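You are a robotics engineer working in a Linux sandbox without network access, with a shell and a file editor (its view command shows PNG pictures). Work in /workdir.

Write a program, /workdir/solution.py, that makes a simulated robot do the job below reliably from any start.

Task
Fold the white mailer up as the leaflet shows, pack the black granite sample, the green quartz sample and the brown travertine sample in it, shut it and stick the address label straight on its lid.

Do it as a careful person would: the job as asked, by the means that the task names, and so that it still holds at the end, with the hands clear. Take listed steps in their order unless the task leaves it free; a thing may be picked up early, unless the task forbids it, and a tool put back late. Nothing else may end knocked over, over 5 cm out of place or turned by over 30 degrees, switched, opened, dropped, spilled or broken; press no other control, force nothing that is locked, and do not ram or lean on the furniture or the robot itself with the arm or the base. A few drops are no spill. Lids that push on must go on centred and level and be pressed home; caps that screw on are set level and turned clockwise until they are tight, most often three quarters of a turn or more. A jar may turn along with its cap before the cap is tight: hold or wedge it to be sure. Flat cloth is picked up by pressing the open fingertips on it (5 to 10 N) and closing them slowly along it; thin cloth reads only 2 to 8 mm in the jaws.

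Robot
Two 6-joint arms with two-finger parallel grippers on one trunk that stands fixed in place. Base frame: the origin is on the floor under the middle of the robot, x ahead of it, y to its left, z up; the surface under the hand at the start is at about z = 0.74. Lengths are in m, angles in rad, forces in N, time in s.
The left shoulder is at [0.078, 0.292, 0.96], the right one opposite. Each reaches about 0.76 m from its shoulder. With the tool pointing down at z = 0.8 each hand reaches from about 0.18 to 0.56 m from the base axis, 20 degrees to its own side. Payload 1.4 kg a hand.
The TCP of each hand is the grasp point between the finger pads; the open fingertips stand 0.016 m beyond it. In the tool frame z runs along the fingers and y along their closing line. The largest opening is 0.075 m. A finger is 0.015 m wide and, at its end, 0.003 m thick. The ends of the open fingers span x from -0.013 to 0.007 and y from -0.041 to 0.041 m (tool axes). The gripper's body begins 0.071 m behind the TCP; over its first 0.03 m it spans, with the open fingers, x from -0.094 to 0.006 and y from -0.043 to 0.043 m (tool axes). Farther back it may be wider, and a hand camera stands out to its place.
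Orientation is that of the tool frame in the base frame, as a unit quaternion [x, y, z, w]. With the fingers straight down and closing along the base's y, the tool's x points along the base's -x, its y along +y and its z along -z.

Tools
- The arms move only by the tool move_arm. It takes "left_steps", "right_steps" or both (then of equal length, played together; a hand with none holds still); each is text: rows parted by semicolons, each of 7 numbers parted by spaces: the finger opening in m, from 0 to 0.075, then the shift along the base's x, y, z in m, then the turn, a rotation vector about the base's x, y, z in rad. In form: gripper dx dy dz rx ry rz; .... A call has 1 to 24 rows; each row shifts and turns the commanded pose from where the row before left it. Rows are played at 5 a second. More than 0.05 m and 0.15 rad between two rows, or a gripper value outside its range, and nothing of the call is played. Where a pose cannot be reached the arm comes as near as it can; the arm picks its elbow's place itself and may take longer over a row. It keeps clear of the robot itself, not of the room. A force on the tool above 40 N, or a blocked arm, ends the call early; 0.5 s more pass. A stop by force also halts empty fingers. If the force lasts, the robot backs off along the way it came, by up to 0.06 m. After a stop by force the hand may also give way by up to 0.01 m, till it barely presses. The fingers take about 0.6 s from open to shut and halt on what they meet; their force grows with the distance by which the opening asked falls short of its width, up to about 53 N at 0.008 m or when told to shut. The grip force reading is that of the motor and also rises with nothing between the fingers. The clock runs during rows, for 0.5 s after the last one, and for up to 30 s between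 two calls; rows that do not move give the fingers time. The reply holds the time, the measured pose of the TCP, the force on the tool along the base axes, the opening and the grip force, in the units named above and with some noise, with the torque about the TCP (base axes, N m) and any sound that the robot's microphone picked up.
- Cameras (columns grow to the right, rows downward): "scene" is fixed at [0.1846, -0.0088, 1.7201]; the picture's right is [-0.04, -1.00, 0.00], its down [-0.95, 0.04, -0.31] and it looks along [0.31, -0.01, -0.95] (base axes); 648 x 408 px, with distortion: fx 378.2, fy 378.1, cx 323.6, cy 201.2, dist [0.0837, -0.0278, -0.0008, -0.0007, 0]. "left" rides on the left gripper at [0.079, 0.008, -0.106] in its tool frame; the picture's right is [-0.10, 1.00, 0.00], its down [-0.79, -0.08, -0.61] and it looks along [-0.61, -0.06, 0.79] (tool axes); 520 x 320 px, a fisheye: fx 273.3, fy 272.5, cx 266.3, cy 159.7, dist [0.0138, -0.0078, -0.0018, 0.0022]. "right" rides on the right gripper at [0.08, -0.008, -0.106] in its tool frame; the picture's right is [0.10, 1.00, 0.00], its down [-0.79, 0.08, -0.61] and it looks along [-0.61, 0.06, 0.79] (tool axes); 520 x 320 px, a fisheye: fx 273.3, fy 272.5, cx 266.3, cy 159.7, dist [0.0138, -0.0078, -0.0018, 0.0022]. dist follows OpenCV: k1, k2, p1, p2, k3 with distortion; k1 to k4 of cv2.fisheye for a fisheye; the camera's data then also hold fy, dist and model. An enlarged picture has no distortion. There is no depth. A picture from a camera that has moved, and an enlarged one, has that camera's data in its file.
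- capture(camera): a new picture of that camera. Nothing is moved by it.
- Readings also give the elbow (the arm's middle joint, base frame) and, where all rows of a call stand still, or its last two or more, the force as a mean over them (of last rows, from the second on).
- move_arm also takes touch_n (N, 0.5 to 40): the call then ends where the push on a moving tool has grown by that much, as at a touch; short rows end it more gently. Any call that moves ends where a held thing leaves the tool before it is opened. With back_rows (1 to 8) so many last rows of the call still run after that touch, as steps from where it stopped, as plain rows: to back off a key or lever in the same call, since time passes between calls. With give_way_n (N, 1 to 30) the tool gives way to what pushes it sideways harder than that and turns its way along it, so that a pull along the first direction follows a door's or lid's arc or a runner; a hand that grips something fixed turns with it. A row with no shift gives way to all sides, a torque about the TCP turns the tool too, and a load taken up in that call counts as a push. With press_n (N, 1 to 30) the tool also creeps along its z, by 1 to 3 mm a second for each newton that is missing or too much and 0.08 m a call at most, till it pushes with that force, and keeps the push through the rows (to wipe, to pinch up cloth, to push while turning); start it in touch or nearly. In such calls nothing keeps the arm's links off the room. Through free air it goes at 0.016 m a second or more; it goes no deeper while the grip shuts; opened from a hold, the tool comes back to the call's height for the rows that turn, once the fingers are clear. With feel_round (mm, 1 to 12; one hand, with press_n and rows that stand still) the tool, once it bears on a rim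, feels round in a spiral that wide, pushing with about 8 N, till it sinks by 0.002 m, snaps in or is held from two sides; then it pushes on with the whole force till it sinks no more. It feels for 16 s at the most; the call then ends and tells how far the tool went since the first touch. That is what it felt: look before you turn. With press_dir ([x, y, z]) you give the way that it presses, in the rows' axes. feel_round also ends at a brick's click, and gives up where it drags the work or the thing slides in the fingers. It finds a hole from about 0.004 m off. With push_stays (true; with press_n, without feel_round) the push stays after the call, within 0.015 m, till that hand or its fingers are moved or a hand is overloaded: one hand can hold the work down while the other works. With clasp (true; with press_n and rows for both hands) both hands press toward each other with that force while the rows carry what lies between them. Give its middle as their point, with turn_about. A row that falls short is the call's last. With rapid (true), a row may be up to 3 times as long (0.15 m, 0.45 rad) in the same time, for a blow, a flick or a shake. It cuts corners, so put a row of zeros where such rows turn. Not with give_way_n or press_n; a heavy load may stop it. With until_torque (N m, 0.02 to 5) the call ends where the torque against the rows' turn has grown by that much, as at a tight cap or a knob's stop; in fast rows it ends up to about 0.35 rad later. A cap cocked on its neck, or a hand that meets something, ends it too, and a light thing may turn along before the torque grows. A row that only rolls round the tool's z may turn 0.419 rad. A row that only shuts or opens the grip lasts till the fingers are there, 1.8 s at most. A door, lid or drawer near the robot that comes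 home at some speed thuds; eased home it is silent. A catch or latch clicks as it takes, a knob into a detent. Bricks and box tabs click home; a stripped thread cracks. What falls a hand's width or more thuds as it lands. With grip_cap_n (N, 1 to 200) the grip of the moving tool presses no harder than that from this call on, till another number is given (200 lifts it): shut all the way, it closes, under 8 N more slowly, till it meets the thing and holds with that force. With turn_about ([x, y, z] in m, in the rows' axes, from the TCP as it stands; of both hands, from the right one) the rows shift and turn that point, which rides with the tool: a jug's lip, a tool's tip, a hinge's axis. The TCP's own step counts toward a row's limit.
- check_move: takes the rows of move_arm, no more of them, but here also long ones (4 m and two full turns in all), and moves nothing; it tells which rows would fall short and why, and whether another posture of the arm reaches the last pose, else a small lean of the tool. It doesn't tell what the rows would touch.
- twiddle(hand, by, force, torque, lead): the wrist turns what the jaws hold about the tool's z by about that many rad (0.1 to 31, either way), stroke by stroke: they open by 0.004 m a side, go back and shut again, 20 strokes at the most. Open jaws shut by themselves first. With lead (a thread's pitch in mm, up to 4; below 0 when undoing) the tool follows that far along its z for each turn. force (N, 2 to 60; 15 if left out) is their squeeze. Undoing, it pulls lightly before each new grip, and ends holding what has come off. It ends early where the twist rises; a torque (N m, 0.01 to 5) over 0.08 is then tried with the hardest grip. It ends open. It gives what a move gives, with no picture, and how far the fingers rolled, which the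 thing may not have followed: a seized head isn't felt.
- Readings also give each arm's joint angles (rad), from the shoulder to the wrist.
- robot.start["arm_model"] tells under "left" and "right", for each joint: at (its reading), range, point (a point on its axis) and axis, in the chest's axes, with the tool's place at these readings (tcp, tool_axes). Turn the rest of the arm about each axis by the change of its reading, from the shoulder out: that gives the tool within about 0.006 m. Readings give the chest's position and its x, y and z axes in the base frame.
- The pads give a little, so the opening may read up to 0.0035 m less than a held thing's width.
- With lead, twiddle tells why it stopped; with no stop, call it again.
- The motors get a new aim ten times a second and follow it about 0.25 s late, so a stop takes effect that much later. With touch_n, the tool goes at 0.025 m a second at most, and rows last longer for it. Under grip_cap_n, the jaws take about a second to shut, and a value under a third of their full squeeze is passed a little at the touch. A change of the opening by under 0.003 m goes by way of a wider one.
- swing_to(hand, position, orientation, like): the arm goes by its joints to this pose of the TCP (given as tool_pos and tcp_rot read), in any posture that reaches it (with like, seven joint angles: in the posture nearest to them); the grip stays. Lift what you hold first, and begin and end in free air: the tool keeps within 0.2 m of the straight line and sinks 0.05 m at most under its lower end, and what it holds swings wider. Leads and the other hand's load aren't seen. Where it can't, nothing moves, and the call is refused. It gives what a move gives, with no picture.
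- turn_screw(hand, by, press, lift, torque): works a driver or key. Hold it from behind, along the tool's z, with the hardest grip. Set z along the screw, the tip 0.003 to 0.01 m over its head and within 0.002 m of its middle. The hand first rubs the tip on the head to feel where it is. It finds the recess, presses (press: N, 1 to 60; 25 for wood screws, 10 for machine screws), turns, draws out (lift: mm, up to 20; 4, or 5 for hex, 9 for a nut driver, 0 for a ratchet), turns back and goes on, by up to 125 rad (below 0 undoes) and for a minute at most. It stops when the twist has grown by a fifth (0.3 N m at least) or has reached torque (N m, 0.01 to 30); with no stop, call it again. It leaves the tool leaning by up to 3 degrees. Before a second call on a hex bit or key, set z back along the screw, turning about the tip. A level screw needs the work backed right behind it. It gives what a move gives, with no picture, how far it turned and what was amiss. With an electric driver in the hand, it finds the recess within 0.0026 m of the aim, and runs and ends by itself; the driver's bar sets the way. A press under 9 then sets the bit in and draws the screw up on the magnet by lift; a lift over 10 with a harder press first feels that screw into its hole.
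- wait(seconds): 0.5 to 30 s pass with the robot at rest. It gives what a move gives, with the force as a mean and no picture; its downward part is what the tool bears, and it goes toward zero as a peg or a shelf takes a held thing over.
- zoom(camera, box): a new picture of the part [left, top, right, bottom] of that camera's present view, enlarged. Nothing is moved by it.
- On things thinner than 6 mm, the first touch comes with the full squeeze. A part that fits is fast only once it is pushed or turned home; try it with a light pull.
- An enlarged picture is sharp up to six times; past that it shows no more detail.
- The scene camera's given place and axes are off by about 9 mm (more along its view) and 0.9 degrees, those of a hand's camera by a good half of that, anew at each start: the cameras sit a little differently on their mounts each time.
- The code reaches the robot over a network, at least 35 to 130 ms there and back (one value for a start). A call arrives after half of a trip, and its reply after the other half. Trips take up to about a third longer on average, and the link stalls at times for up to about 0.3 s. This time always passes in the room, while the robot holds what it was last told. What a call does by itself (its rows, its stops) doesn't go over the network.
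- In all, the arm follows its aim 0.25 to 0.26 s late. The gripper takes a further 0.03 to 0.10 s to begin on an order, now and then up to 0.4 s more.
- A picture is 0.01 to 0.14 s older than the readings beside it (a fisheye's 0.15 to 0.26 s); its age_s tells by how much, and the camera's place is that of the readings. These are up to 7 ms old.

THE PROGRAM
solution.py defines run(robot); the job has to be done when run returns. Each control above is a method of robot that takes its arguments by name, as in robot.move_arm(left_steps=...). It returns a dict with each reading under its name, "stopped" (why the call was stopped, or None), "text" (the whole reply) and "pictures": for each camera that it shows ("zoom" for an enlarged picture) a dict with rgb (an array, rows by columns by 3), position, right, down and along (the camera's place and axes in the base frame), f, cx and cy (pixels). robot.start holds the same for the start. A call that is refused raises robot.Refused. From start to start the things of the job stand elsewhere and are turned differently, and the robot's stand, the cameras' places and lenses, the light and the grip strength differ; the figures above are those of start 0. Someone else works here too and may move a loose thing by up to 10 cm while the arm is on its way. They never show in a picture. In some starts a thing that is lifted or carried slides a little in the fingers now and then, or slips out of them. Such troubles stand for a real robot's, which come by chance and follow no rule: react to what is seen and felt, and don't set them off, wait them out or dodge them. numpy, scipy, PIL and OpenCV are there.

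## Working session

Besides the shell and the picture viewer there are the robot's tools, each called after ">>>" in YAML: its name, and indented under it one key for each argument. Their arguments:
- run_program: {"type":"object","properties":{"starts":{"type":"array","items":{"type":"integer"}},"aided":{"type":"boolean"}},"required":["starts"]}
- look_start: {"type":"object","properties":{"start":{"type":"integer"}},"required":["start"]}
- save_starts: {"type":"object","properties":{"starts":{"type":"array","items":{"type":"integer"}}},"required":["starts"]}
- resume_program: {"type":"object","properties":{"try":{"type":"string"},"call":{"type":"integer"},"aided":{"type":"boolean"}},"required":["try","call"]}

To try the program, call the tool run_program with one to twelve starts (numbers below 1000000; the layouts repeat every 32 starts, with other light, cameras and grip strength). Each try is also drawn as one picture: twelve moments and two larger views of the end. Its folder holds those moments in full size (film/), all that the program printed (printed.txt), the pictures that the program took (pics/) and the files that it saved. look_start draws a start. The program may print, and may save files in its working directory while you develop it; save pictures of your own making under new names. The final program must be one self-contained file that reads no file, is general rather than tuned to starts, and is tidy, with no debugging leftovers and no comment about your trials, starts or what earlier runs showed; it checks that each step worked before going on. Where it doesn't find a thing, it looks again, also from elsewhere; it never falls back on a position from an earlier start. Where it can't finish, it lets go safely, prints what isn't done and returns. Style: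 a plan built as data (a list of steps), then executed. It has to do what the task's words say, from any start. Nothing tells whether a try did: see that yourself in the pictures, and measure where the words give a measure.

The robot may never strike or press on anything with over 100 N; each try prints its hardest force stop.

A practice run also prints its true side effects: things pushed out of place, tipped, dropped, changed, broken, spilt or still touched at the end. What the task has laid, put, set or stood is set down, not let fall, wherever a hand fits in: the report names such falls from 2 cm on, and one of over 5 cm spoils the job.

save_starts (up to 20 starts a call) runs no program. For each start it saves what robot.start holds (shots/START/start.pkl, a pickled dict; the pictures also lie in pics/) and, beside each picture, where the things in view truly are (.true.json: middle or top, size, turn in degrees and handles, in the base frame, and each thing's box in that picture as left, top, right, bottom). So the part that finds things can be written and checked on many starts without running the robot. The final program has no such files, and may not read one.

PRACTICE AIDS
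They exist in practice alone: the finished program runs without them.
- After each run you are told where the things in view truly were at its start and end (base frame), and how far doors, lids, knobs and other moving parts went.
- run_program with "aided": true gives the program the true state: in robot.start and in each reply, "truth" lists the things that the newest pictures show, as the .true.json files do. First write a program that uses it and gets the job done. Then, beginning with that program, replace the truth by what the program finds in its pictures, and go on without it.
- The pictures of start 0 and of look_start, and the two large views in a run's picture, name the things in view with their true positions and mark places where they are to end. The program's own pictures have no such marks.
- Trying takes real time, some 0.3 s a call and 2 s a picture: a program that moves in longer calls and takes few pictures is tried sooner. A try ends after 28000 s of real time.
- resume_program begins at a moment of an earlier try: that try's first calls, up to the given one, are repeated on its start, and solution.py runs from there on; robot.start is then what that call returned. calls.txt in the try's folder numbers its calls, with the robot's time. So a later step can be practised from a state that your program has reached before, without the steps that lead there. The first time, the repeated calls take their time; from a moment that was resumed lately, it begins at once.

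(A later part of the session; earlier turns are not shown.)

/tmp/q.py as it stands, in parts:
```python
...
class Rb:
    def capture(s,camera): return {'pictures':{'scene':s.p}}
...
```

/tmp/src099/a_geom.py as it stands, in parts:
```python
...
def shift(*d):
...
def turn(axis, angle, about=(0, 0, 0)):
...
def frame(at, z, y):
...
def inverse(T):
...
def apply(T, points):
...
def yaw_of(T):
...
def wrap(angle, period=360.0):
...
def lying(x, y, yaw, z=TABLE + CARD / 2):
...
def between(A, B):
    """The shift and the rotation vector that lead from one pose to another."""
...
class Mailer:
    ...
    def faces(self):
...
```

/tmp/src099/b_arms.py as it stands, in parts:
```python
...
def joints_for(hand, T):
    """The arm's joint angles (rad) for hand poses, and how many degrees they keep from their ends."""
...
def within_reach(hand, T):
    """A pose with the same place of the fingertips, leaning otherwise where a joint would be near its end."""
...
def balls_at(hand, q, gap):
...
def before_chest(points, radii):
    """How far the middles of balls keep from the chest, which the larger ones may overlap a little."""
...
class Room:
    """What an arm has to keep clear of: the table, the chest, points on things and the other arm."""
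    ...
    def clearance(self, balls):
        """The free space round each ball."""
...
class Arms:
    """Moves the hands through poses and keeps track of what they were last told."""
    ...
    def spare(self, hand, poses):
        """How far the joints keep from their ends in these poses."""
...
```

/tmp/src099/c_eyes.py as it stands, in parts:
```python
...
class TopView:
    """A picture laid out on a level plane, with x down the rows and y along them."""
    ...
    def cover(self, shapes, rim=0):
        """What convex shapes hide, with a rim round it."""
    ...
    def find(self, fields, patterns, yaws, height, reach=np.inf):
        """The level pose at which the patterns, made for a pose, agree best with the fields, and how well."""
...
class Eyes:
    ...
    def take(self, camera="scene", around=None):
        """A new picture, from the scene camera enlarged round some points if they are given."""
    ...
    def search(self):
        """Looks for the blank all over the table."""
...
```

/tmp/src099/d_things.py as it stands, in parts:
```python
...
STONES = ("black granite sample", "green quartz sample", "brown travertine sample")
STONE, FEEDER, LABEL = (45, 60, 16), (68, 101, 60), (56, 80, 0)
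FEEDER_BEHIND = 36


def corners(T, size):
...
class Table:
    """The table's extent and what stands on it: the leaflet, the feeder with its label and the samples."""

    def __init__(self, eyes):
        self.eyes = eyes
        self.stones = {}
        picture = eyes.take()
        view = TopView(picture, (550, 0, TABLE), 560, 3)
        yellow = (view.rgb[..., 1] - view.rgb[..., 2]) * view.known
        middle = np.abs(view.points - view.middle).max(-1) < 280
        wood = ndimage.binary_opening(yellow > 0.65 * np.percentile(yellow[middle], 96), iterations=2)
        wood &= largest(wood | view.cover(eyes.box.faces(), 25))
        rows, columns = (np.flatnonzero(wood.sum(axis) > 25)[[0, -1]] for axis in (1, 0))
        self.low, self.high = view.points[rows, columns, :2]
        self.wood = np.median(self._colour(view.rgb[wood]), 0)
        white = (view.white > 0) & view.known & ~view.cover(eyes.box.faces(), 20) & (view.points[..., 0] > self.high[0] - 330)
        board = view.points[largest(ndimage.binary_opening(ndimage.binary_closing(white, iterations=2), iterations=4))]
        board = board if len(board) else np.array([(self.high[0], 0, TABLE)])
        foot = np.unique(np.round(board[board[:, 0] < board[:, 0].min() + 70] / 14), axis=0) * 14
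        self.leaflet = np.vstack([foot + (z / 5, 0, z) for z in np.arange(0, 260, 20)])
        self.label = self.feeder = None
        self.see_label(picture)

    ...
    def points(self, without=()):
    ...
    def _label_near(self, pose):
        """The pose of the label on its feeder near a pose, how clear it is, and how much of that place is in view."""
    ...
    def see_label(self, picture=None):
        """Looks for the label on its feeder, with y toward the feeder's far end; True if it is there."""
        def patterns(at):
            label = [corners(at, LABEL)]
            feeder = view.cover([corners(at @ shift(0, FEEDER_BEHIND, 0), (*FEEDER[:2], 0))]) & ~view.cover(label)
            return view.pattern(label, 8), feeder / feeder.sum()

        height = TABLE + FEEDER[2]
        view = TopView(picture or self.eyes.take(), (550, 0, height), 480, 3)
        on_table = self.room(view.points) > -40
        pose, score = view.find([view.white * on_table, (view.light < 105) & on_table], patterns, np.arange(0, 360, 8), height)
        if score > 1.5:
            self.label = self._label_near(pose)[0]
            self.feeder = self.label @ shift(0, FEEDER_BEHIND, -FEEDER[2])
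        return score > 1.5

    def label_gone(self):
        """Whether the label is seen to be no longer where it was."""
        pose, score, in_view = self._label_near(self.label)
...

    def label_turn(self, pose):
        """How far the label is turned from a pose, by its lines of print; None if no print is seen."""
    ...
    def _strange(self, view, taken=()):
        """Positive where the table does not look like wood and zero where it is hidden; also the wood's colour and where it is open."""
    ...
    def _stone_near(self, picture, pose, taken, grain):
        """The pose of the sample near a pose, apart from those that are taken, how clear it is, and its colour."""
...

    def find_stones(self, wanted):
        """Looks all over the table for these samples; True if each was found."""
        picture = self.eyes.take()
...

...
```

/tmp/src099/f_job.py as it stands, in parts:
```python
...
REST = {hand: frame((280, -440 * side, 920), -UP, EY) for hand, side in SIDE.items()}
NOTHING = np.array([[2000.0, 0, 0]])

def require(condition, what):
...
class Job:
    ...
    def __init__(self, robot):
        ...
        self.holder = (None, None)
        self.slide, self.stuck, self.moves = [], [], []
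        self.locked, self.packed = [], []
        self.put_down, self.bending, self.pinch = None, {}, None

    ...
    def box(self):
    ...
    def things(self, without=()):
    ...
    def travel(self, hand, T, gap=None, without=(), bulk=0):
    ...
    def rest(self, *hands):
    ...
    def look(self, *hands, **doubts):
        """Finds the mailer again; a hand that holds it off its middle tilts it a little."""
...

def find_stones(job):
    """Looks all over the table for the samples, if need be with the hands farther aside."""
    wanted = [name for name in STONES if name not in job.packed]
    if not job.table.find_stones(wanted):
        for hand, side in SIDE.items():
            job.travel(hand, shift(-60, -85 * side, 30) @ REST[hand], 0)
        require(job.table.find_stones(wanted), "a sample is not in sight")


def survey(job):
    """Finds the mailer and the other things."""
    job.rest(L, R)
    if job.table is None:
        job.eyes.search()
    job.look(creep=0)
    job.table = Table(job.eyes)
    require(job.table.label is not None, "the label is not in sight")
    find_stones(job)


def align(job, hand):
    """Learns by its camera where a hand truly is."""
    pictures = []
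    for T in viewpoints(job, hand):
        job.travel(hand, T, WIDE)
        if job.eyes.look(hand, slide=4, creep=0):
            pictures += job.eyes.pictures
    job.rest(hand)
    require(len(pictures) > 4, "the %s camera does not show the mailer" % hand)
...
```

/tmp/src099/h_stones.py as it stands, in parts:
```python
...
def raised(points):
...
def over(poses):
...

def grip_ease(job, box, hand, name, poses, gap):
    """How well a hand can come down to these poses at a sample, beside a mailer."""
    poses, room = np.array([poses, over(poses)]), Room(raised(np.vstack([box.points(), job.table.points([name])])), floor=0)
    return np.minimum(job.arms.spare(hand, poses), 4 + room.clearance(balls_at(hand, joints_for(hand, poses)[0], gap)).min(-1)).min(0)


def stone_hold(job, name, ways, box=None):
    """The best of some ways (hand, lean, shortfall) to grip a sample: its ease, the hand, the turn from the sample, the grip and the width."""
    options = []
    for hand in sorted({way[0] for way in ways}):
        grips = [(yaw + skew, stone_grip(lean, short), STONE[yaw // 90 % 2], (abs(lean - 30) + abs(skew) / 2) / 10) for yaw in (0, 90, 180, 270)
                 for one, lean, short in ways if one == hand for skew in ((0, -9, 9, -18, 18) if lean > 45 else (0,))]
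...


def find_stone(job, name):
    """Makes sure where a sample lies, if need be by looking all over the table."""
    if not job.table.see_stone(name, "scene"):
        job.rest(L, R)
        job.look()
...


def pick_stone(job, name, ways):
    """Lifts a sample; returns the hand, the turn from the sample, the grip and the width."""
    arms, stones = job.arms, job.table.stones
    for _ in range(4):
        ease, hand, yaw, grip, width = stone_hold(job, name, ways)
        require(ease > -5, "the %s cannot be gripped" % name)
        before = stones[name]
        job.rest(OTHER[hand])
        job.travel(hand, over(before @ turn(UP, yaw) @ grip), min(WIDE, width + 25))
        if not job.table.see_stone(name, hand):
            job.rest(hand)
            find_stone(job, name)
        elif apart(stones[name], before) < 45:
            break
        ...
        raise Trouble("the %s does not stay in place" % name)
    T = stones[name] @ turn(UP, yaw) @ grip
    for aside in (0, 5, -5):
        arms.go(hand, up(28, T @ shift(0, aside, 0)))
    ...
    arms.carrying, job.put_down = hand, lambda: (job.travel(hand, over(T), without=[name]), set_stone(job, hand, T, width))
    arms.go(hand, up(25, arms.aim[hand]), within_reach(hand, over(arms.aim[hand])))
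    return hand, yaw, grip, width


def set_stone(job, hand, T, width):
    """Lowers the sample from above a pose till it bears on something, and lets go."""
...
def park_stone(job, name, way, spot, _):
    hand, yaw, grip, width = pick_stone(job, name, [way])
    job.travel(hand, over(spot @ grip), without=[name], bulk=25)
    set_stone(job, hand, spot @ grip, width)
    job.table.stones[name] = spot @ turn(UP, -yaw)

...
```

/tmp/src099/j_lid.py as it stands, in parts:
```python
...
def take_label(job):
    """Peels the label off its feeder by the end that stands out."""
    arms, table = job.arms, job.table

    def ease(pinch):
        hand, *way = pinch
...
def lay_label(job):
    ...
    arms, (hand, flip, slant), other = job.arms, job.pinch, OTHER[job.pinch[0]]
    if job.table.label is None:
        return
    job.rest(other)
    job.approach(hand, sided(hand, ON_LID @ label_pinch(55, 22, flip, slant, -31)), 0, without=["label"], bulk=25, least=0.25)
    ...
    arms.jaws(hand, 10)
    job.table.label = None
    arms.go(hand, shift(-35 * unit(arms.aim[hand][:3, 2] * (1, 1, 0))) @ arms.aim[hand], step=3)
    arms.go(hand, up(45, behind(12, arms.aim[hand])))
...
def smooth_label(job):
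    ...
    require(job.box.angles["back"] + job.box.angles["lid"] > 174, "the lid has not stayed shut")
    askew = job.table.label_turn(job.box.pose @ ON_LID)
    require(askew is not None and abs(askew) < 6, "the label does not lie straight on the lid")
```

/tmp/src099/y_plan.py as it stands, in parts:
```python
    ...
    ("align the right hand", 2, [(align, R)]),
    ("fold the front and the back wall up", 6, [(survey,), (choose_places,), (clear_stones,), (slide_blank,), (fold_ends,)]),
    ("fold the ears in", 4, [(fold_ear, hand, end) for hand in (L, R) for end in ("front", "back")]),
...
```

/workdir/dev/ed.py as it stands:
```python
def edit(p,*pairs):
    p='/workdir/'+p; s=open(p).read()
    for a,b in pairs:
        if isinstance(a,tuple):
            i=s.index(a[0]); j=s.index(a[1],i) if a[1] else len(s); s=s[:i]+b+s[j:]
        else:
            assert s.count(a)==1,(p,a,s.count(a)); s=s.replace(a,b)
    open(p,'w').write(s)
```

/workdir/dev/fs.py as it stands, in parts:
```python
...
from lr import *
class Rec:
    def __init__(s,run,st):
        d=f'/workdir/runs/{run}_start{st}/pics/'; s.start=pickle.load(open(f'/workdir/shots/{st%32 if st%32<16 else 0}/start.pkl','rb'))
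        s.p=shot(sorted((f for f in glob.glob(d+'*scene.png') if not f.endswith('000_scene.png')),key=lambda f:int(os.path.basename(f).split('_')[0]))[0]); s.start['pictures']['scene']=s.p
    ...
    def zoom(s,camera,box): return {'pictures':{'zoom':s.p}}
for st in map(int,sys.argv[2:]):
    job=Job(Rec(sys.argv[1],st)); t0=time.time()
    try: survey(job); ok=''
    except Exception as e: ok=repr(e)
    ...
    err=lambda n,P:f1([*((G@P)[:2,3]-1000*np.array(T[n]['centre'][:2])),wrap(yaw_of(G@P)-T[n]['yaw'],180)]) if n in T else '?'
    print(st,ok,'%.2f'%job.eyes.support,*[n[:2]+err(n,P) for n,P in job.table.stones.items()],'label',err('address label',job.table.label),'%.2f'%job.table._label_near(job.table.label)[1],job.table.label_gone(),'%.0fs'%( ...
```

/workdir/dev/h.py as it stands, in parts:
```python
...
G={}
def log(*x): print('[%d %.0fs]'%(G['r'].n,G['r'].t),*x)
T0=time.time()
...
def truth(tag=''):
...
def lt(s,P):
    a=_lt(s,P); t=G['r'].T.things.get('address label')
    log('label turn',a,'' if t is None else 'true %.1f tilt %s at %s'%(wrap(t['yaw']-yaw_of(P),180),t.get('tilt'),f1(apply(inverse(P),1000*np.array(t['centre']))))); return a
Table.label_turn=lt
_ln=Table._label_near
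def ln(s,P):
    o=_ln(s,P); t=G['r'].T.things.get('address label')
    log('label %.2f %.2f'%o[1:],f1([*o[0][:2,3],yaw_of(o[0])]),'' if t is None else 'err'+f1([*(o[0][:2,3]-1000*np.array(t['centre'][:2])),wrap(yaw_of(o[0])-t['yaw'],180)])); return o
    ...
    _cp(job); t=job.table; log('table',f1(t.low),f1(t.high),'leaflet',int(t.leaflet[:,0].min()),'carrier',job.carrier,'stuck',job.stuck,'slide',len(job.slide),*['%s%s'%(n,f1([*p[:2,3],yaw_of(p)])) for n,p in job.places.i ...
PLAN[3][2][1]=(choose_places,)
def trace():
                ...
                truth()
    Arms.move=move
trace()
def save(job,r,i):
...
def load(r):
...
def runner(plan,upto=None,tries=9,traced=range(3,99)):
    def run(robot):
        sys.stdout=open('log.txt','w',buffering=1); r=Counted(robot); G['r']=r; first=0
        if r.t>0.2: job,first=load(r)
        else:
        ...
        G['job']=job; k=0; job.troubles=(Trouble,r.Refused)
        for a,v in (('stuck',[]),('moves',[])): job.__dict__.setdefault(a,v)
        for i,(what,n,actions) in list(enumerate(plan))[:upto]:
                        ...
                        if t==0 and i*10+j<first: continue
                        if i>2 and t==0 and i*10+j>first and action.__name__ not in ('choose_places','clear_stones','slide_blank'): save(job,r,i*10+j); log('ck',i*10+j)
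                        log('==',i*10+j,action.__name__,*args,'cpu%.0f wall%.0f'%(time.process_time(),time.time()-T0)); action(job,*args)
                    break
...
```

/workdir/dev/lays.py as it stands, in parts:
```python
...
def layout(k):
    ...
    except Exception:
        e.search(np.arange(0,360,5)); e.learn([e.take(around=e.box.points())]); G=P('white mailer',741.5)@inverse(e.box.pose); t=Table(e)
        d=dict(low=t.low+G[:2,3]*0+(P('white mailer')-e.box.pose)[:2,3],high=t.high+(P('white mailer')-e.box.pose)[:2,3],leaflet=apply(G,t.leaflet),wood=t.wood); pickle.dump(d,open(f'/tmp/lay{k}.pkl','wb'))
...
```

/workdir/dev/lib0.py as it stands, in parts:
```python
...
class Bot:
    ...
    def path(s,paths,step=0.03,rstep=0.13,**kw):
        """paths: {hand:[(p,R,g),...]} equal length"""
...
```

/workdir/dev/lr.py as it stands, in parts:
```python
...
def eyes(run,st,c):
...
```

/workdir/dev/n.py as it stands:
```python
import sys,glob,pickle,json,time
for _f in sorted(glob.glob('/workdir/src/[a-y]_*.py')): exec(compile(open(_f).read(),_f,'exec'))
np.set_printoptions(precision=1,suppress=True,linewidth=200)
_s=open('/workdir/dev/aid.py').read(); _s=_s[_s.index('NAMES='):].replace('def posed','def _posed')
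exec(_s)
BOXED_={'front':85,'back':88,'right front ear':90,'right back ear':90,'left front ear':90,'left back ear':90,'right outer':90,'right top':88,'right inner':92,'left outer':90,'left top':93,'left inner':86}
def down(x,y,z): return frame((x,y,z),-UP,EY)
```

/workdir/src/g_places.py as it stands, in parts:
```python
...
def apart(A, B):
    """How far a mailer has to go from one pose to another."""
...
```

View /tmp/v.png

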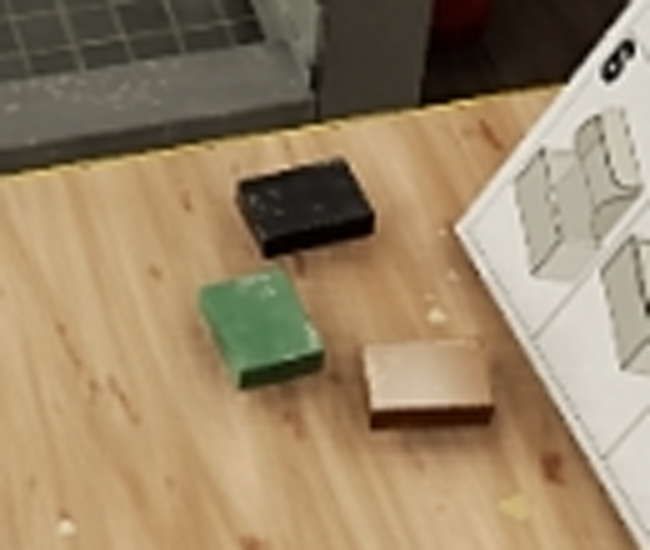

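```bash
cd /workdir && python3 - <<'E'
import sys; sys.path.insert(0,'dev')
from ed import edit
edit('src/d_things.py',
('''    def __init__(self, eyes):
        self.eyes = eyes
        self.stones = {}
''','''    def __init__(self, eyes, stones):
        self.eyes, self.stones = eyes, stones
'''),
(('        on_table = self.room(view.points) > -40','    def label_gone'),'''        open_to = self.room(view.points) > -40
        for _ in range(4):
            pose, _ = view.find([view.white * open_to, (view.light < 105) & open_to], patterns, np.arange(0, 360, 8), height)
            label, score, _ = self._label_near(pose)
            if score > 1:
                self.label, self.feeder = label, label @ shift(0, FEEDER_BEHIND, -FEEDER[2])
                return True
            open_to &= ~view.cover([corners(pose @ shift(0, FEEDER_BEHIND / 2, 0), (*FEEDER[:2], 0))], 10)
        return False

'''),
(('    def find_stones(self, wanted):',None),'''    def spot_stones(self, camera, found):
        """Adds the samples that a camera shows anywhere on the table to those that are known or found."""
        picture = self.eyes.take(camera)
        view = TopView(picture, (450, 0, TABLE + STONE[2]), 500, 3)
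        taken = list(self.stones.values()) + [one[0] for one in found]
        odd = (self._strange(view, taken)[0] > 0) & view.known & (view.points[..., 0] < FARTHEST)
        for _ in range(12):
            depth = ndimage.distance_transform_edt(odd) * view.grain
            if depth.max() < 10:
                break
            spot = view.points.reshape(-1, 3)[depth.argmax()]
            one = self._stone_near(picture, shift(spot), taken, 1.2)
            odd &= np.linalg.norm(view.points - spot, axis=-1) > 20
            if one[1] > 0.7 and all(np.linalg.norm((one[0] - other)[:2, 3]) > 40 for other in taken):
                odd &= ~view.cover([corners(one[0], STONE)], 5)
                found.append(one)
                taken.append(one[0])

    def name_stones(self, names, found):
        """Gives these names to the clearest of the samples found, by their colours."""
        found = sorted(found, key=lambda one: -one[1])[:len(names)]
        marks = {STONES[1]: lambda one: 2 * one[2][0] - one[2][1], STONES[2]: lambda one: -one[2][1], STONES[0]: lambda one: one[2][1]}
        for name in (name for name in marks if name in names):
            self.stones[name] = found.pop(np.argmax([marks[name](one) for one in found]))[0]

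    def see_stone(self, name, camera):
        """Looks closely at where a sample should be; True if it is there, or nearly.  One that has stayed may show less clearly."""
        before = self.stones[name]
        picture = self.eyes.take(camera, corners(before, (120, 130, 16)) if camera == "scene" else None)
        pose, score, _ = self._stone_near(picture, before, [self.stones[other] for other in self.stones if other != name], 1)
        pose = lying(*pose[:2, 3], yaw_of(before) + wrap(yaw_of(pose) - yaw_of(before), 180), TABLE)
        there = score > (0.35 if np.abs(between(before, pose)).max() < 12 else 0.7)
        self.stones[name] = pose if there else before
        return there
'''),
('FEEDER_BEHIND = 36\n','FEEDER_BEHIND = 36\nFARTHEST = 720\n'))
edit('src/f_job.py',
(('def find_stones(job):','def align('),'''def find_stones(job):
    """Makes sure where the samples lie, and looks all over the table for the missing ones, if need be with the hands' cameras."""
    table, found = job.table, []
    missing = [name for name in STONES if name not in job.packed and not (name in table.stones and table.see_stone(name, "scene"))]
    table.stones = {name: pose for name, pose in table.stones.items() if name not in missing}
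    if missing:
        table.spot_stones("scene", found)
    for hand, lookout in LOOKOUTS:
        if len(found) < len(missing):
            job.travel(hand, lookout, WIDE)
            table.spot_stones(hand, found)
            table.spot_stones("scene", found)
            job.rest(hand)
    require(len(found) >= len(missing), "a sample is not in sight")
    table.name_stones(missing, found)


def survey(job):
    """Finds the mailer, the table's edges, the leaflet and the label."""
    job.rest(L, R)
    if job.table is None:
        job.eyes.search()
    job.look(creep=0)
    job.table = Table(job.eyes, job.table.stones if job.table else {})
    require(job.table.label is not None, "the label is not in sight")


'''),
('NOTHING = np','LOOKOUTS = [(hand, frame((x, -y * side, z), -UP, EY)) for x, y, z in ((300, 200, 1020), (400, 340, 960)) for hand, side in SIDE.items()]\nNOTHING = np'),
('        self.slide, self.stuck, self.moves = [], [], []\n','        self.slide, self.stuck, self.moves, self.spoilt = [], [], [], []\n'),
('self.put_down, self.bending, self.pinch = None, {}, None','self.put_down, self.bending, self.pinch, self.laid = None, {}, None, False'))
edit('src/h_stones.py',
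(('def grip_ease(','def stone_hold'),'''def grip_ease(job, box, hand, name, poses, gap):
    """How well a hand can come down to these poses at a sample, beside a mailer; a pose counts the less for having failed."""
    failures = sum(np.linalg.norm((poses - T)[:, :3] * (100, 100, 100, 1), axis=(1, 2)) < 25 for one, T in job.spoilt if one == hand)
    poses, room = np.array([poses, over(poses)]), Room(raised(np.vstack([box.points(), job.table.points([name])])), floor=0)
    balls = balls_at(hand, joints_for(hand, poses)[0], gap)
    free = np.minimum(room.clearance(balls) + 4, before_chest(balls, RADII) - RADII - 8 * (RADII < 20)).min(-1)
    ease = np.minimum(job.arms.spare(hand, poses), free).min(0)
    return np.where(failures, np.minimum(ease, 4 - 3 * failures), ease)


'''),
('''    if not job.table.see_stone(name, "scene"):
        job.rest(L, R)''','''    if name not in job.table.stones or not job.table.see_stone(name, "scene"):
        job.rest(L, R)'''),
('''    arms, stones = job.arms, job.table.stones
    for _ in range(4):
        ease, hand''','''    arms, table = job.arms, job.table
    for _ in range(4):
        ease, hand'''),
('''        before = stones[name]
        job.rest(OTHER[hand])''','''        before = table.stones[name]
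        job.spoilt.append((hand, before @ turn(UP, yaw) @ grip))
        job.rest(OTHER[hand])'''),
('''        if not job.table.see_stone(name, hand):
            job.rest(hand)
            find_stone(job, name)
        elif apart(stones[name], before) < 45:''','''        if not table.see_stone(name, hand):
            job.rest(hand)
            find_stone(job, name)
        elif apart(table.stones[name], before) < 45:'''),
('    T = stones[name] @ turn(UP, yaw) @ grip\n','    T = table.stones[name] @ turn(UP, yaw) @ grip\n'),
('''    arms.go(hand, up(25, arms.aim[hand]), within_reach(hand, over(arms.aim[hand])))
''','''    arms.go(hand, up(25, arms.aim[hand]), within_reach(hand, over(arms.aim[hand])))
    job.spoilt.pop()
'''),
('''    job.travel(hand, over(spot @ grip), without=[name], bulk=25)
    set_stone(job, hand, spot @ grip, width)
''','''    job.spoilt.append((hand, spot @ grip))
    job.travel(hand, over(spot @ grip), without=[name], bulk=25)
    set_stone(job, hand, spot @ grip, width)
    job.spoilt.pop()
'''))
edit('src/y_plan.py',('[(survey,), (choose_places,),','[(survey,), (find_stones,), (choose_places,),'))
edit('src/j_lid.py',
('''    if job.table.label is None:
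        return
    job.rest(other)''','''    if job.laid:
        return
    job.rest(other)'''),
('    job.table.label = None\n','    job.laid = True\n'),
('''    askew = job.table.label_turn(job.box.pose @ ON_LID)
''','''    askew = job.table.label_turn(job.box.pose @ ON_LID)
    job.laid = askew is not None
'''))
edit('dev/h.py',('PLAN[3][2][1]=(choose_places,)','PLAN[3][2][2]=(choose_places,)'),("(('stuck',[]),('moves',[]))","(('spoilt',[]),('laid',False))"),("not in ('choose_places',","not in ('find_stones','choose_places',"))
edit('dev/lays.py',('t=Table(e)','t=Table(e,{})'))
edit('dev/fs.py',("st%32 if st%32<16 else 0","st%32"),("try: survey(job); ok=''","try: survey(job); find_stones(job); ok=''"))
E
grep -n "table.label\b\|\"label\"" src/*.py | cut -c1-150; cd dev; (python3 fs.py 099 16 17 18 19 20 21 & python3 fs.py 099 22 23 24 25 26 27 & wait) 2>&1 | sort -n; ls -d ../runs/09[5-8]* | tr '\n' ' '; nproc
```

```text
src/d_things.py:54:        label = [] if self.label is None or "label" in without else [block_points(self.label, LABEL)]
src/f_job.py:158:    require(job.table.label is not None, "the label is not in sight")
src/j_lid.py:159:        poses = [table.label @ label_pinch(height, 15, *way) for height in (0, 80)]
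src/j_lid.py:161:        free = Room(job.things(without=["label"]), floor=TABLE - 5).clearance(balls_at(hand, joints_for(hand, poses)[0], 20))
src/j_lid.py:170:    T = table.label @ label_pinch(0, 15, *way)
src/j_lid.py:179:    arms.go(hand, *[table.label @ label_pinch(height, 15, *way, along) for along, height in peeling], step=6)
src/j_lid.py:188:    job.approach(hand, sided(hand, ON_LID @ label_pinch(55, 22, flip, slant, -31)), 0, without=["label"], bulk=25, least=0.25)
                              ^^^^^^^^^^^^^
                              ^^^^^^^^^^^^^
    job=Job(Rec(sys.argv[1],st)); t0=time.time()
    job=Job(Rec(sys.argv[1],st)); t0=time.time()
    self.troubles = (Trouble, robot.Refused, ValueError, LookupError, cv2.error)
    self.troubles = (Trouble, robot.Refused, ValueError, LookupError, cv2.error)
  File "/workdir/dev/fs.py", line 12, in <module>
  File "/workdir/dev/fs.py", line 12, in <module>
  File "/workdir/src/f_job.py", line 21, in __init__
  File "/workdir/src/f_job.py", line 21, in __init__
AttributeError: 'Rec' object has no attribute 'Refused'
AttributeError: 'Rec' object has no attribute 'Refused'
Traceback (most recent call last):
Traceback (most recent call last):
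../runs/095_start32 ../runs/095_start33 ../runs/095_start34 ../runs/095_start35 ../runs/095_start37 ../runs/095_start38 ../runs/095_start39 ../runs/095_start40 ../runs/095_start41 ../runs/095_start43 ../runs/095_start45 ../runs/095_start46 ../runs/096_start64 ../runs/096_start65 ../runs/096_start66 ../runs/096_start68 ../runs/096_start69 ../runs/096_start70 ../runs/096_start71 ../runs/096_start72 ../runs/096_start74 ../runs/096_start75 ../runs/096_start77 ../runs/096_start79 ../runs/097_start100 ../runs/097_start102 ../runs/097_start103 ../runs/097_start104 ../runs/097_start105 ../runs/097_start107 ../runs/097_start108 ../runs/097_start109 ../runs/097_start110 ../runs/097_start96 ../runs/097_start97 ../runs/097_start99 ../runs/098_start110 2
```

```bash
cd /workdir/dev; sed -i 's/^class Rec:/class Rec:\n    Refused=RuntimeError/' fs.py; (python3 fs.py 099 16 17 18 19 20 21 22 23 24 25 26 27 & python3 fs.py 097 96 97 99 100 102 103 104 105 107 108 109 110 & wait) 2>&1 | sort -n | cut -c1-170
```

```text
                                                                                                      ~~~^^^^^^^^^^^^^^^^^^^^^^^^^^^^^^^^^
                                                                                                      ~~~^^^^^^^^^^^^^^^^^^^^^^^^^^^^^^^^^
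                          ~^~
                          ~^~
    err=lambda n,P:f1([*((G@P)[:2,3]-1000*np.array(T[n]['centre'][:2])),wrap(yaw_of(G@P)-T[n]['yaw'],180)]) if n in T else '?'
    err=lambda n,P:f1([*((G@P)[:2,3]-1000*np.array(T[n]['centre'][:2])),wrap(yaw_of(G@P)-T[n]['yaw'],180)]) if n in T else '?'
    print(st,ok,'%.2f'%job.eyes.support,*[n[:2]+err(n,P) for n,P in job.table.stones.items()],'label',err('address label',job.table.label),'%.2f'%job.table._label_near(jo
    print(st,ok,'%.2f'%job.eyes.support,*[n[:2]+err(n,P) for n,P in job.table.stones.items()],'label',err('address label',job.table.label),'%.2f'%job.table._label_near(jo
  File "/workdir/dev/fs.py", line 18, in <lambda>
  File "/workdir/dev/fs.py", line 18, in <lambda>
  File "/workdir/dev/fs.py", line 19, in <module>
  File "/workdir/dev/fs.py", line 19, in <module>
Traceback (most recent call last):
Traceback (most recent call last):
ValueError: matmul: Input operand 1 does not have enough dimensions (has 0, gufunc core with signature (n?,k),(k,m?)->(n?,m?) requires 1)
ValueError: matmul: Input operand 1 does not have enough dimensions (has 0, gufunc core with signature (n?,k),(k,m?)->(n?,m?) requires 1)
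16  0.97 gr(1 -1 -1) br(-1 -3 1) bl(1 -2 1) label (-1 3 -1) 1.22 False 5s
17  0.97 gr(2 -3 -1) br(-1 -4 -0) bl(2 -0 -1) label (-3 2 -0) 1.30 False 3s
18  0.93 gr(-0 -1 1) br(1 -0 -1) bl(1 -1 -1) label (-0 1 -1) 1.26 False 2s
19  0.95 gr(-2 -2 -0) br(-2 -0 -1) bl(-2 -1 1) label (1 5 3) 1.02 False 3s
96  0.96 gr(1 -4 -1) br(-1 -3 1) bl(2 -2 -1) label (-0 -0 0) 1.01 False 5s
```

```bash
cd /workdir/dev; (python3 pl.py 16 17 18 19 20 21 22 23 24 25 26 27 0 1 & python3 pl.py 2 3 4 5 6 7 8 9 10 11 12 13 14 15 & wait) 2>&1 | sort -n | cut -c1-200
```

```text
0 ease 8 r 1 0 st(411 -19 -103) to(340 -30 -16) si(435 60 -90) gr>l30(659 236) bl>r50(527 -316) free (18 17 36) 4s
1 ease 10 l 1 0 st(440 -80 -91) to(310 15 16) si(405 -45 -90) bl>l30(623 212) free (25 9 54) 4s
2 ease 6 r 1 2 st(330 150 -84) to(310 30 0) si(375 120 -95) gr>l30(599 368) br>l0(491 380) bl>l30(263 -220) free (19 21 15) 9s
3 ease 11 r 1 2 st(410 -30 -96) to(340 -30 -16) si(390 -45 -95) bl>l0(359 260) free (23 7 22) 5s
4 ease 2 l 1 2 st(350 0 -96) to(310 -15 4) si(375 135 -85) gr>l15(563 392) bl>l15(551 308) free (3 8 55) 12s
5 ease 10 l 1 2 st(370 -30 -96) to(310 15 16) si(390 45 -90) br>l30(599 176) gr>l30(623 260) bl>r40(443 -304) free (22 21 28) 8s
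6 ease -1 l 1 2 st(340 30 -96) to(310 -15 4) si(375 135 -85) br>l15(575 308) bl>l-15(359 308) bl>l30(611 224) free (58 16 20) 10s
7 ease 10 l 1 2 st(390 -30 -90) to(310 -30 0) si(390 -150 -95) br>l15(575 248) free (23 16 19) 5s
8 ease 10 l 1 2 st(350 -60 -96) to(385 30 12) si(405 45 -90) br>l30(659 272) bl>r40(647 -208) free (20 10 43) 10s
9 ease 10 l 1 2 st(410 30 -90) to(340 -30 0) si(390 -150 -90) free (12 20 18) 3s
10 ease 8 r 1 2 st(330 0 -84) to(310 30 0) si(375 120 -95) br>l30(623 320) gr>l15(551 236) free (7 13 18) 8s
11 ease 10 l 1 2 st(370 -30 -96) to(340 30 16) si(390 75 -85) gr>l30(623 176) bl>l15(575 332) free (5 39 44) 7s
12 ease 11 l 1 2 st(410 -90 -84) to(340 30 16) si(375 -105 -90) free (11 18 34) 3s
13 ease 6 r 1 2 st(330 30 -84) to(325 45 4) si(375 165 -95) gr>l30(599 416) bl>l-15(359 392) bl>l30(659 248) free (21 24 20) 8s
14 ease 10 r 1 0 st(465 -46 -112) to(415 -60 -16) si(390 -30 -90) bl>l30(635 272) free (74 24 9) 3s
15 ease 10 r 2 2 st(410 -90 -96) to(325 0 -8) si(375 135 -90) gr>l30(611 212) bl>l15(539 260) free (18 18 0) 15s
16 ease 3 l 1 2 st(340 0 -96) to(310 -15 4) si(375 135 -85) br>l15(575 308) gr>l30(611 164) bl>l0(359 332) bl>l15(563 392) free (8 22 20) 13s
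17 ease 10 r 1 2 st(370 -30 -90) to(340 -30 -16) si(375 -75 -90) gr>l15(503 212) free (18 21 12) 5s
18 ease 10 r 1 2 st(390 30 -96) to(340 -30 -16) si(390 60 -95) gr>l15(515 320) bl>l30(611 308) br>l30(623 200) free (20 18 19) 8s
19 ease 10 l 1 2 st(370 -90 -102) to(310 -30 0) si(405 90 -85) free (17 11 86) 8s
20 ease 10 l 1 0 st(386 -10 -100) to(340 -30 0) si(390 105 -85) br>l15(575 260) free (9 21 16) 7s
21 ease 7 l 1 2 st(340 30 -96) to(325 0 8) si(375 120 -85) bl>l30(623 356) br>l30(647 224) free (55 33 56) 8s
22 ease 8 l 1 2 st(340 -30 -96) to(310 -30 0) si(375 105 -85) gr>l15(551 260) bl>r46(395 -328) free (25 18 39) 8s
23 ease 11 l 1 2 st(340 -90 -102) to(340 30 16) si(390 15 -85) gr>l30(635 140) bl>r30(407 -292) free (6 33 12) 4s
24 ease 10 r 1 0 st(435 68 -106) to(340 -30 -16) si(390 -60 -95) bl>l30(587 320) gr>l0(383 284) free (24 22 15) 4s
25 ease 10 r 1 2 st(370 60 -90) to(325 0 -8) si(375 75 -90) free (18 28 12) 5s
26 ease 11 r 1 0 st(432 56 -97) to(340 -30 -16) si(405 90 -90) gr>l15(575 368) bl>l30(623 248) free (21 21 14) 5s
27 ease 9 r 1 0 st(443 -24 -106) to(385 -60 -20) si(375 -75 -90) gr>l15(479 272) free (22 23 46) 4s
```

```bash
cd /workdir && python3 - <<'E'
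import sys; sys.path.insert(0,'dev')
from ed import edit
edit('src/d_things.py',
(('        open_to = self.room(view.points) > -40','    def label_gone'),'''        open_to, found = self.room(view.points) > -40, []
        while len(found) < 4 and all(total < 3 for total, _, _ in found):
            pose, rough = view.find([view.white * open_to, (view.light < 105) & open_to], patterns, np.arange(0, 360, 8), height)
            label, fine, _ = self._label_near(pose)
            found.append((rough + fine, fine, label))
            open_to &= ~view.cover([corners(pose @ shift(0, FEEDER_BEHIND / 2, 0), (*FEEDER[:2], 0))], 10)
        total, fine, label = max(found, key=lambda one: one[0])
        there = total > 2.2 and fine > 0.75
        if there:
            self.label, self.feeder = label, label @ shift(0, FEEDER_BEHIND, -FEEDER[2])
        return there

'''))
E
cd dev; sed -e 's/^for st in map/_f=TopView.find\nS=[]\ndef ff(s,F,*a):\n    o=_f(s,F,*a)\n    if len(a[1])in(45,19): S.append("%.2f"%o[1])\n    return o\nTopView.find=ff\nfor st in map/' -e "s/,'%.0fs'%(time.time()-t0))/,S[:-2]); S.clear()/" fs.py > /tmp/fs2.py; (python3 - 099 16 17 18 19 20 21 22 23 24 25 26 27 < /tmp/fs2.py & python3 - 097 96 97 99 100 102 103 104 105 107 108 109 110 < /tmp/fs2.py & wait) 2>&1 | sort -n | cut -c1-190
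```

```text
16  0.97 gr(1 -1 -1) br(-1 -3 1) bl(1 -2 1) label (-1 3 -1) 1.22 False ['2.29', '1.22']
17  0.97 gr(2 -3 -1) br(-1 -4 -0) bl(2 -0 -1) label (-3 2 -0) 1.30 False ['2.52', '1.30']
18  0.93 gr(-0 -1 1) br(1 -0 -1) bl(1 -1 -1) label (-0 1 -1) 1.26 False ['2.49', '1.26']
19  0.95 gr(-2 -2 -0) br(-2 -0 -1) bl(-2 -1 1) label (1 5 3) 1.02 False ['2.23', '1.02']
20  0.93 gr(1 -3 -2) br(2 -1 -1) bl(2 -0 0) label (1 3 0) 0.95 False ['2.24', '0.95']
21  0.97 gr(0 -2 -3) br(1 -3 2) bl(2 -2 -1) label (-3 0 -0) 1.46 False ['2.60', '1.46']
22  0.93 gr(1 -2 -2) br(-1 -4 -1) bl(1 -0 -1) label (-1 -1 -3) 0.90 False ['2.18', '0.90']
23  0.92 gr(-0 -4 -2) br(-4 -2 1) bl(-0 -5 0) label (-2 3 -3) 0.85 False ['1.78', '0.44', '1.77', '0.85', '1.67', '0.27', '1.67', '0.56']
24  0.87 gr(0 -2 -1) br(-2 -1 1) bl(-2 -1 2) label (3 5 1) 1.00 False ['2.31', '1.00']
25  0.94 gr(-3 -2 -0) br(-1 -4 -2) bl(-2 -3 1) label (-1 4 1) 1.18 False ['2.41', '1.18']
26  0.95 gr(-1 -2 3) br(-2 -1 2) bl(-1 -2 2) label (2 5 1) 1.15 False ['2.50', '1.15']
27  0.96 gr(-0 -1 3) br(-3 -3 3) bl(-2 -4 4) label (2 3 -1) 1.37 False ['2.72', '1.37']
96  0.96 gr(1 -4 -1) br(-1 -3 1) bl(2 -2 -1) label (-0 -0 0) 1.01 False ['2.37', '1.01']
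97  0.94 gr(-1 -2 0) br(-4 -1 -2) bl(1 -3 0) label (5 3 0) 0.86 False ['1.92', '0.86', '1.40', '0.47', '1.36', '0.42', '1.30', '0.61']
99  0.96 gr(1 -1 -2) br(-1 -1 -0) bl(0 -2 -2) label (-0 4 3) 1.14 False ['2.41', '1.14']
100  0.97 gr(2 -3 -2) br(-1 -4 1) bl(3 -1 -1) label (1 2 0) 1.23 False ['2.39', '1.23']
102  0.91 gr(-0 -0 -3) br(-0 -1 1) bl(-0 -1 0) label (-1 2 1) 1.30 False ['2.50', '1.30']
103  0.96 gr(-2 -2 -0) br(-3 -1 1) bl(-2 -2 -0) label (3 2 -1) 1.11 False ['2.41', '1.11']
104  0.91 gr(-2 2 1) br(-2 -1 3) bl(-2 -2 -0) label (2 3 1) 1.06 False ['2.50', '1.06']
105  0.97 gr(2 -1 1) br(1 -3 -0) bl(3 -2 -0) label (-1 0 1) 1.16 False ['2.44', '1.16']
107  0.96 gr(0 -3 1) br(-3 -3 1) bl(-2 -4 2) label (4 3 1) 1.03 False ['2.39', '1.03']
108  0.96 gr(-1 -2 -1) br(-1 -2 2) bl(1 -3 2) label (2 4 2) 0.94 False ['2.34', '0.94']
109  0.98 gr(-2 -1 -0) br(-3 1 -0) bl(1 -2 -0) label (1 2 -0) 1.62 False ['2.65', '1.62']
110  0.92 gr(-2 -4 -1) br(-3 -1 1) bl(0 -3 -1) label (3 5 0) 0.96 False ['2.26', '0.96']
```

```bash
cd /workdir && python3 - <<'E'
import sys; sys.path.insert(0,'dev')
from ed import edit
edit('src/d_things.py',('open_to, found = self.room(view.points) > -40, []','open_to, found = (self.room(view.points) > -40) & ~view.cover(self.eyes.box.faces()), []'))
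edit('dev/h.py',('''                truth()
    Arms.move=move''','''                truth()
                t=G['r'].T.things.get('address label')
                if t and G.get('act')=='lay_label':
                    M=G['r'].M; log('   LBL',f1(apply(inverse(M.pose),1000*np.array(t['centre']))),'tilt',t.get('tilt'),'yaw %.0f'%wrap(t['yaw']-yaw_of(M.pose),180),*[h[0]+f1(apply(inverse(M.pose),s.pose(h)[:3,3])) for h in SIDE])
                    if G.get('resumed'): [G['r'].capture(camera=h) for h in SIDE]
    Arms.move=move'''),
("time.time()-T0)); action(job,*args)","time.time()-T0)); G['act']=action.__name__; action(job,*args)"),
("if r.t>0.2: job,first=load(r)","if r.t>0.2: job,first=load(r); G['resumed']=True"))
E
cd dev; python3 - 099 23 22 < /tmp/fs2.py; sed -n 1,200p dry.py | head -60
```

```text
23  0.92 gr(-0 -4 -2) br(-4 -2 1) bl(-0 -5 0) label (-2 3 -3) 0.85 False ['1.78', '0.44', '1.77', '0.85', '1.67', '0.27', '1.66', '0.56']
22  0.93 gr(1 -2 -2) br(-1 -4 -1) bl(1 -0 -1) label (-1 -1 -3) 0.90 False ['2.18', '0.90']
from lays import *
import n as N, traceback, inspect
PROF=np.array([[0,-6,2.5],[10,-17,5],[20,-27,7],[35,-42,13],[50,-62,21],[58,-88,25],[70,-94,28]],float)
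def _fp():
    out=[]
    for d in np.arange(0,70.1,3.5):
        xb=np.interp(d,PROF[:,0],PROF[:,1]); t=np.interp(d,PROF[:,0],PROF[:,2])
        for x in np.linspace(xb,6,max(2,int((6-xb)/6)+1)): out+=[[x,0,-d],[x,t,-d]]
    return np.array(out)
def _bx(x,y,z,step=8):
    P=np.stack(np.meshgrid(*[np.linspace(*r,max(2,int((r[1]-r[0])/step)+1)) for r in (x,y,z)]),-1).reshape(-1,3)
    return P[np.any([np.isclose(P[:,i],r[0])|np.isclose(P[:,i],r[1]) for i,r in enumerate((x,y,z))],0)]
FP=_fp(); BODY=np.vstack([_bx((-94,6),(-43,43),(-117,-87)),_bx((-14,80),(-13,13),(-140,-130)),_bx((72,100),(-21,21),(-144,-118))])
def hpts(g): f=FP+[0,g/2,0]; return np.vstack([f,f*[1,-1,1],BODY])
def card_clear(box,P,skip=()):
    best=(99,'',0)
    for n,p in PANELS.items():
        if n in skip: continue
        Q=apply(inverse(box.panel(n)),P); c=np.array(p[3],float); s=np.roll(c,-1,0)-c; nr=np.c_[s[:,1],-s[:,0]]/np.linalg.norm(s,axis=1)[:,None]
        d=np.hypot(np.maximum((Q[:,:2]@nr.T-(c*nr).sum(1)).max(1),0),np.maximum(np.abs(Q[:,2])-1.5,0)); i=d.argmin()
        if d[i]<best[0]: best=(d[i],sh(n),i)
    return best
def path_clear(box,poses,g,skip=(),n=8):
    H=hpts(g); best=(99,'',[0])
    for A,B in zip(poses,poses[1:] if len(poses)>1 else poses):
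        for t in np.linspace(0,1,n):
            d,w,i=card_clear(box,apply(blend(A,B,t),H),skip)
            if d<best[0]: best=(d,w,H[i])
    return best
class Fake:
    Refused=RuntimeError
    def __init__(s,job): s.job=job; s.T={h:REST[h]@shift(0,0,-TIP) for h in SIDE}; s.g={h:75. for h in SIDE}; s.t=0; s.rec=[]; s.n=0
    def rep(s,stop=None):
        d={'stopped':stop,'text':'click','time_s':s.t}
        for h in SIDE: d.update({h+'_tool_pos':s.T[h][:3,3]/1000,h+'_tcp_rot':Rotation.from_matrix(s.T[h][:3,:3]).as_quat(),h+'_opening':max(s.g[h],2.2)/1000,h+'_wrist_force':[0,0,0]})
        return d
    def wait(s,seconds): s.t+=seconds; return s.rep()
    def move_arm(s,**k):
        rows={h:np.array([[float(x) for x in r.split()] for r in k[h+'_steps'].split(';')]) for h in SIDE if h+'_steps' in k}; job=s.job; s.n+=1
        fr=[f for f in inspect.stack(0) if '/src/' in f.filename and not f.filename.endswith(('b_arms.py','f_job.py'))]
        via='travel' if any(f.function=='travel' for f in inspect.stack(0)) else ''
        where='%s:%d'%(fr[0].function,fr[0].lineno) if fr else 'x'; n=len(next(iter(rows.values()))); s.t+=n*.2+.6
        if 'touch_n' in k:
            for h in rows: rows[h]=rows[h][:1].copy(); rows[h][0,1:4]=unit(rows[h][0,1:4])*(.007 if 'side' in where else .022 if 'pick' in where else .012)
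            n=1
        res={h:dict(spare=99,card=(99,''),thing=99,arm=99,chest=99) for h in rows}; tree=cKDTree(job.table.points())
        for i in range(n):
            for h in rows:
                r=rows[h][i]; assert np.linalg.norm(r[1:4])<=.05 and np.linalg.norm(r[4:])<=.15 and 0<=r[0]<=.075,(where,r)
                s.g[h]=r[0]*1000; s.T[h]=nudge(np.r_[r[1:4]*1000,np.degrees(r[4:])],s.T[h][:3,3])@s.T[h]
            B={h:balls_at(h,joints_for(h,s.T[h]@shift(0,0,TIP))[0],s.g[h]) for h in SIDE}
            for h in rows:
                T=s.T[h]@shift(0,0,TIP); R_=res[h]; P=apply(T,hpts(s.g[h]))
                R_['spare']=min(R_['spare'],joints_for(h,T)[1]); R_['card']=min(R_['card'],card_clear(job.box,P)[:2]) if s.card and not job.arms.carrying else R_['card']
                R_['thing']=min(R_['thing'],tree.query(P[::3])[0].min(),(tree.query(B[h][-14:])[0]-RADII[-14:]).min()); R_['chest']=min(R_['chest'],np.maximum(P[:,0]-CHEST_X,P[:,2]-CHEST_Z).min())
                R_['arm']=min(R_['arm'],(np.linalg.norm(B[L][:,None]-B[R],axis=-1)-RADII-RADII[:,None]).min())
        for h in rows: s.rec.append((s.step,where+via[:1],h,res[h]))
        return s.rep('touch' if 'touch_n' in k else None)
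def _look(s,*h,**k): s.box=s.box.at(lying(*s.box.pose[:2,3],yaw_of(s.box.pose))); s.changed={}; s.support=1; return True
Eyes.look=_look; Table.see_stone=lambda *a:True; Table.see_label=lambda *a:True; Table.label_gone=lambda *a:False; Table.label_turn=lambda *a:0; Table.find_stones=lambda *a:True
```

```bash
cd /workdir/dev; sed -i 's/while len(found) < 4 and/while len(found) < 6 and/' ../src/d_things.py; sed -n 61,200p dry.py | cut -c1-220; (python3 dry.py n 16 20 21 & python3 dry.py n 23 6 4 & wait) 2>&1 | cut -c1-250 | tail -40
```

```text
Eyes.look_aloft=lambda s,g,h:g[0]; _sp=Arms.go
def _go(s,h,*p,**k):
    if k.get('touch_n')==12: k.pop('touch_n')
    return _sp(s,h,*p,**k)
Arms.go=_go
Arms.grip=lambda s,h,*a: s.jaws(h,0)
for _n in PATCH if 'PATCH' in globals() else ['get_under']:
    exec(compile('\n'*(inspect.getsourcelines(getattr(N,_n))[1]-1)+inspect.getsource(getattr(N,_n)).replace('] > 4:','] > -4:'),'/workdir/src/i_fold.py','exec'),N.__dict__)
def dry(k,card=True,upto=None):
    job=layout(k); r=Fake(job); r.card=card; job.arms.robot=job.eyes.robot=r; bad=None
    for i,(f,*a) in [(i*10+j,x) for i,p in enumerate(PLAN) for j,x in enumerate(p[2])][4:upto]:
        r.step=i
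        try: f(job,*a)
        except Exception as e: bad=(i,repr(e),['%s:%d'%(f.name,f.lineno) for f in traceback.extract_tb(e.__traceback__)[1:]]); break
    return job,r,bad
if __name__=='__main__':
    card=sys.argv[1]=='c'
    for k in map(int,sys.argv[2:]):
        t0=time.time(); job,r,bad=dry(k,card); print('==',k,job.carrier[0],job.tucker[0],'calls',r.n,'t %.0f'%r.t,'cpu %.0f'%(time.time()-t0),bad or '')
        agg={}
        for st,w,h,x in r.rec:
            fl=[('%s%.0f'%(n,x[n])) for n,lim in (('spare',3),('thing',6),('arm',12),('chest',0)) if x[n]<lim and not (n=='thing' and ('stone' in w or 'label' in w))]+(['%s%.0f'%x['card'][::-1]] if x['card'][0]<5 else []
            if fl: agg.setdefault(st,{})[w.replace('_','')+h[0].upper()]=','.join(fl)
        for st in agg: print('  ',st,*['%s=%s'%x for x in agg[st].items()])
== 23 l l calls 404 t 786 cpu 27 
   50 raiseside:260R=arm11
   104 foldflap:107L=arm10 foldflap:107R=arm10
== 6 l l calls 405 t 793 cpu 35 
   51 rollside:333R=thing4 rollside:334R=thing4
   104 foldflap:107L=arm10 foldflap:107R=arm10
== 4 l l calls 403 t 786 cpu 37 
   104 foldflap:107L=arm10 foldflap:107R=arm10
== 16 l l calls 426 t 810 cpu 47 
   104 foldflap:107L=arm10 foldflap:107R=arm10
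   111 laylabel:199L=spare3
== 20 l l calls 362 t 727 cpu 30 
   104 foldflap:107L=arm10 foldflap:107R=arm10
== 21 l l calls 406 t 788 cpu 35 
   104 foldflap:107L=arm10 foldflap:107R=arm10
```

>>> resume_program:
  try: "099_start17"
  call: 579
  aided: true

```text
start 17: the program ran to its end; ended at 1120 s after 193 calls; force stops 0; side effects: none; picture: runs/101_start17/film.png
truly, at the start (base frame, m): white mailer middle [0.358, -0.058, 0.741], turned -114.0 degrees; black granite sample middle [0.27, 0.217, 0.748], turned 46.0 degrees; white mailer inside top [0.362, -0.06, 0.743], turned -114.0 degrees; green quartz sample middle [0.472, 0.201, 0.748], turned -125.0 degrees; brown travertine sample middle [0.622, 0.114, 0.748], turned 18.0 degrees; address label middle [0.549, -0.371, 0.8], turned -80.0 degrees; white mailer left front ear middle [0.317, 0.073, 0.741], turned to -0.0 degrees (shut 90.0, open 0.0); white mailer right outer wall middle [0.31, -0.169, 0.741], turned to -0.0 degrees (shut 90.0, open 0.0); white mailer left outer wall middle [0.406, 0.053, 0.741], turned to -0.0 degrees (shut 90.0, open 0.0); white mailer left wall top middle [0.423, 0.09, 0.741], turned to 0.0 degrees (shut 90.0, open 0.0); white mailer right wall top middle [0.294, -0.206, 0.741], turned to 0.0 degrees (shut 90.0, open 0.0); white mailer left inner wall middle [0.439, 0.127, 0.741], turned to 0.0 degrees (shut 90.0, open 0.0); white mailer right front ear middle [0.234, -0.117, 0.741], turned to -0.0 degrees (shut 90.0, open 0.0); white mailer front wall middle [0.275, -0.022, 0.741], turned to -0.0 degrees (shut 90.0, open 0.0); white mailer right inner wall middle [0.278, -0.243, 0.741], turned to 0.0 degrees (shut 90.0, open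 0.0); white mailer right back ear middle [0.399, -0.189, 0.741], turned to 0.0 degrees (shut 90.0, open 0.0)
truly, at the end (base frame, m): white mailer middle [0.435, -0.064, 0.741], turned -96.0 degrees; address label middle [0.431, -0.081, 0.815], turned -96.0 degrees; white mailer right wall top middle [0.427, -0.144, 0.817], turned to 89.6 degrees (shut 90.0, open 0.0); label feeder middle [0.584, -0.365, 0.77], turned -80.0 degrees; white mailer right front ear middle [0.394, -0.14, 0.78], turned to 89.4 degrees (shut 90.0, open 0.0); white mailer right outer wall middle [0.427, -0.147, 0.779], turned to 89.6 degrees (shut 90.0, open 0.0); white mailer right inner wall middle [0.428, -0.14, 0.78], turned to 89.9 degrees (shut 90.0, open 0.0); white mailer right lid wing middle [0.437, -0.137, 0.786], turned to 89.2 degrees (shut 90.0, open 0.0); white mailer right back ear middle [0.46, -0.147, 0.779], turned to 89.4 degrees (shut 90.0, open 0.0); white mailer front wall middle [0.378, -0.058, 0.778], turned to 84.9 degrees (shut 90.0, open 0.0); white mailer lid middle [0.443, -0.064, 0.814], turned to 97.0 degrees (shut 90.0, open 0.0); white mailer tuck flap middle [0.388, -0.059, 0.778], turned to 82.1 degrees (shut 90.0, open 0.0)
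truly, parts that move: white mailer left front ear turns from 90 (shut) to 0 (open) degrees: -0 at the start, -0 to 153.7 on the way, 89.5 at the end; white mailer right outer wall turns from 90 (shut) to 0 (open) degrees: -0 at the start, -0 to 90.6 on the way, 89.6 at the end; white mailer left outer wall turns from 90 (shut) to 0 (open) degrees: -0 at the start, -6.8 to 90.3 on the way, 89.6 at the end; white mailer left wall top turns from 90 (shut) to 0 (open) degrees: 0 at the start, -11.4 to 97.4 on the way, 80.8 at the end; white mailer right wall top turns from 90 (shut) to 0 (open) degrees: 0 at the start, 0 to 98.2 on the way, 89.6 at the end; white mailer left inner wall turns from 90 (shut) to 0 (open) degrees: 0 at the start, -11.9 to 111 on the way, 98.6 at the end; white mailer right front ear turns from 90 (shut) to 0 (open) degrees: -0 at the start, -0 to 139.9 on the way, 89.4 at the end; white mailer front wall turns from 90 (shut) to 0 (open) degrees: -0 at the start, -0.1 to 132.6 on the way, 84.9 at the end
```

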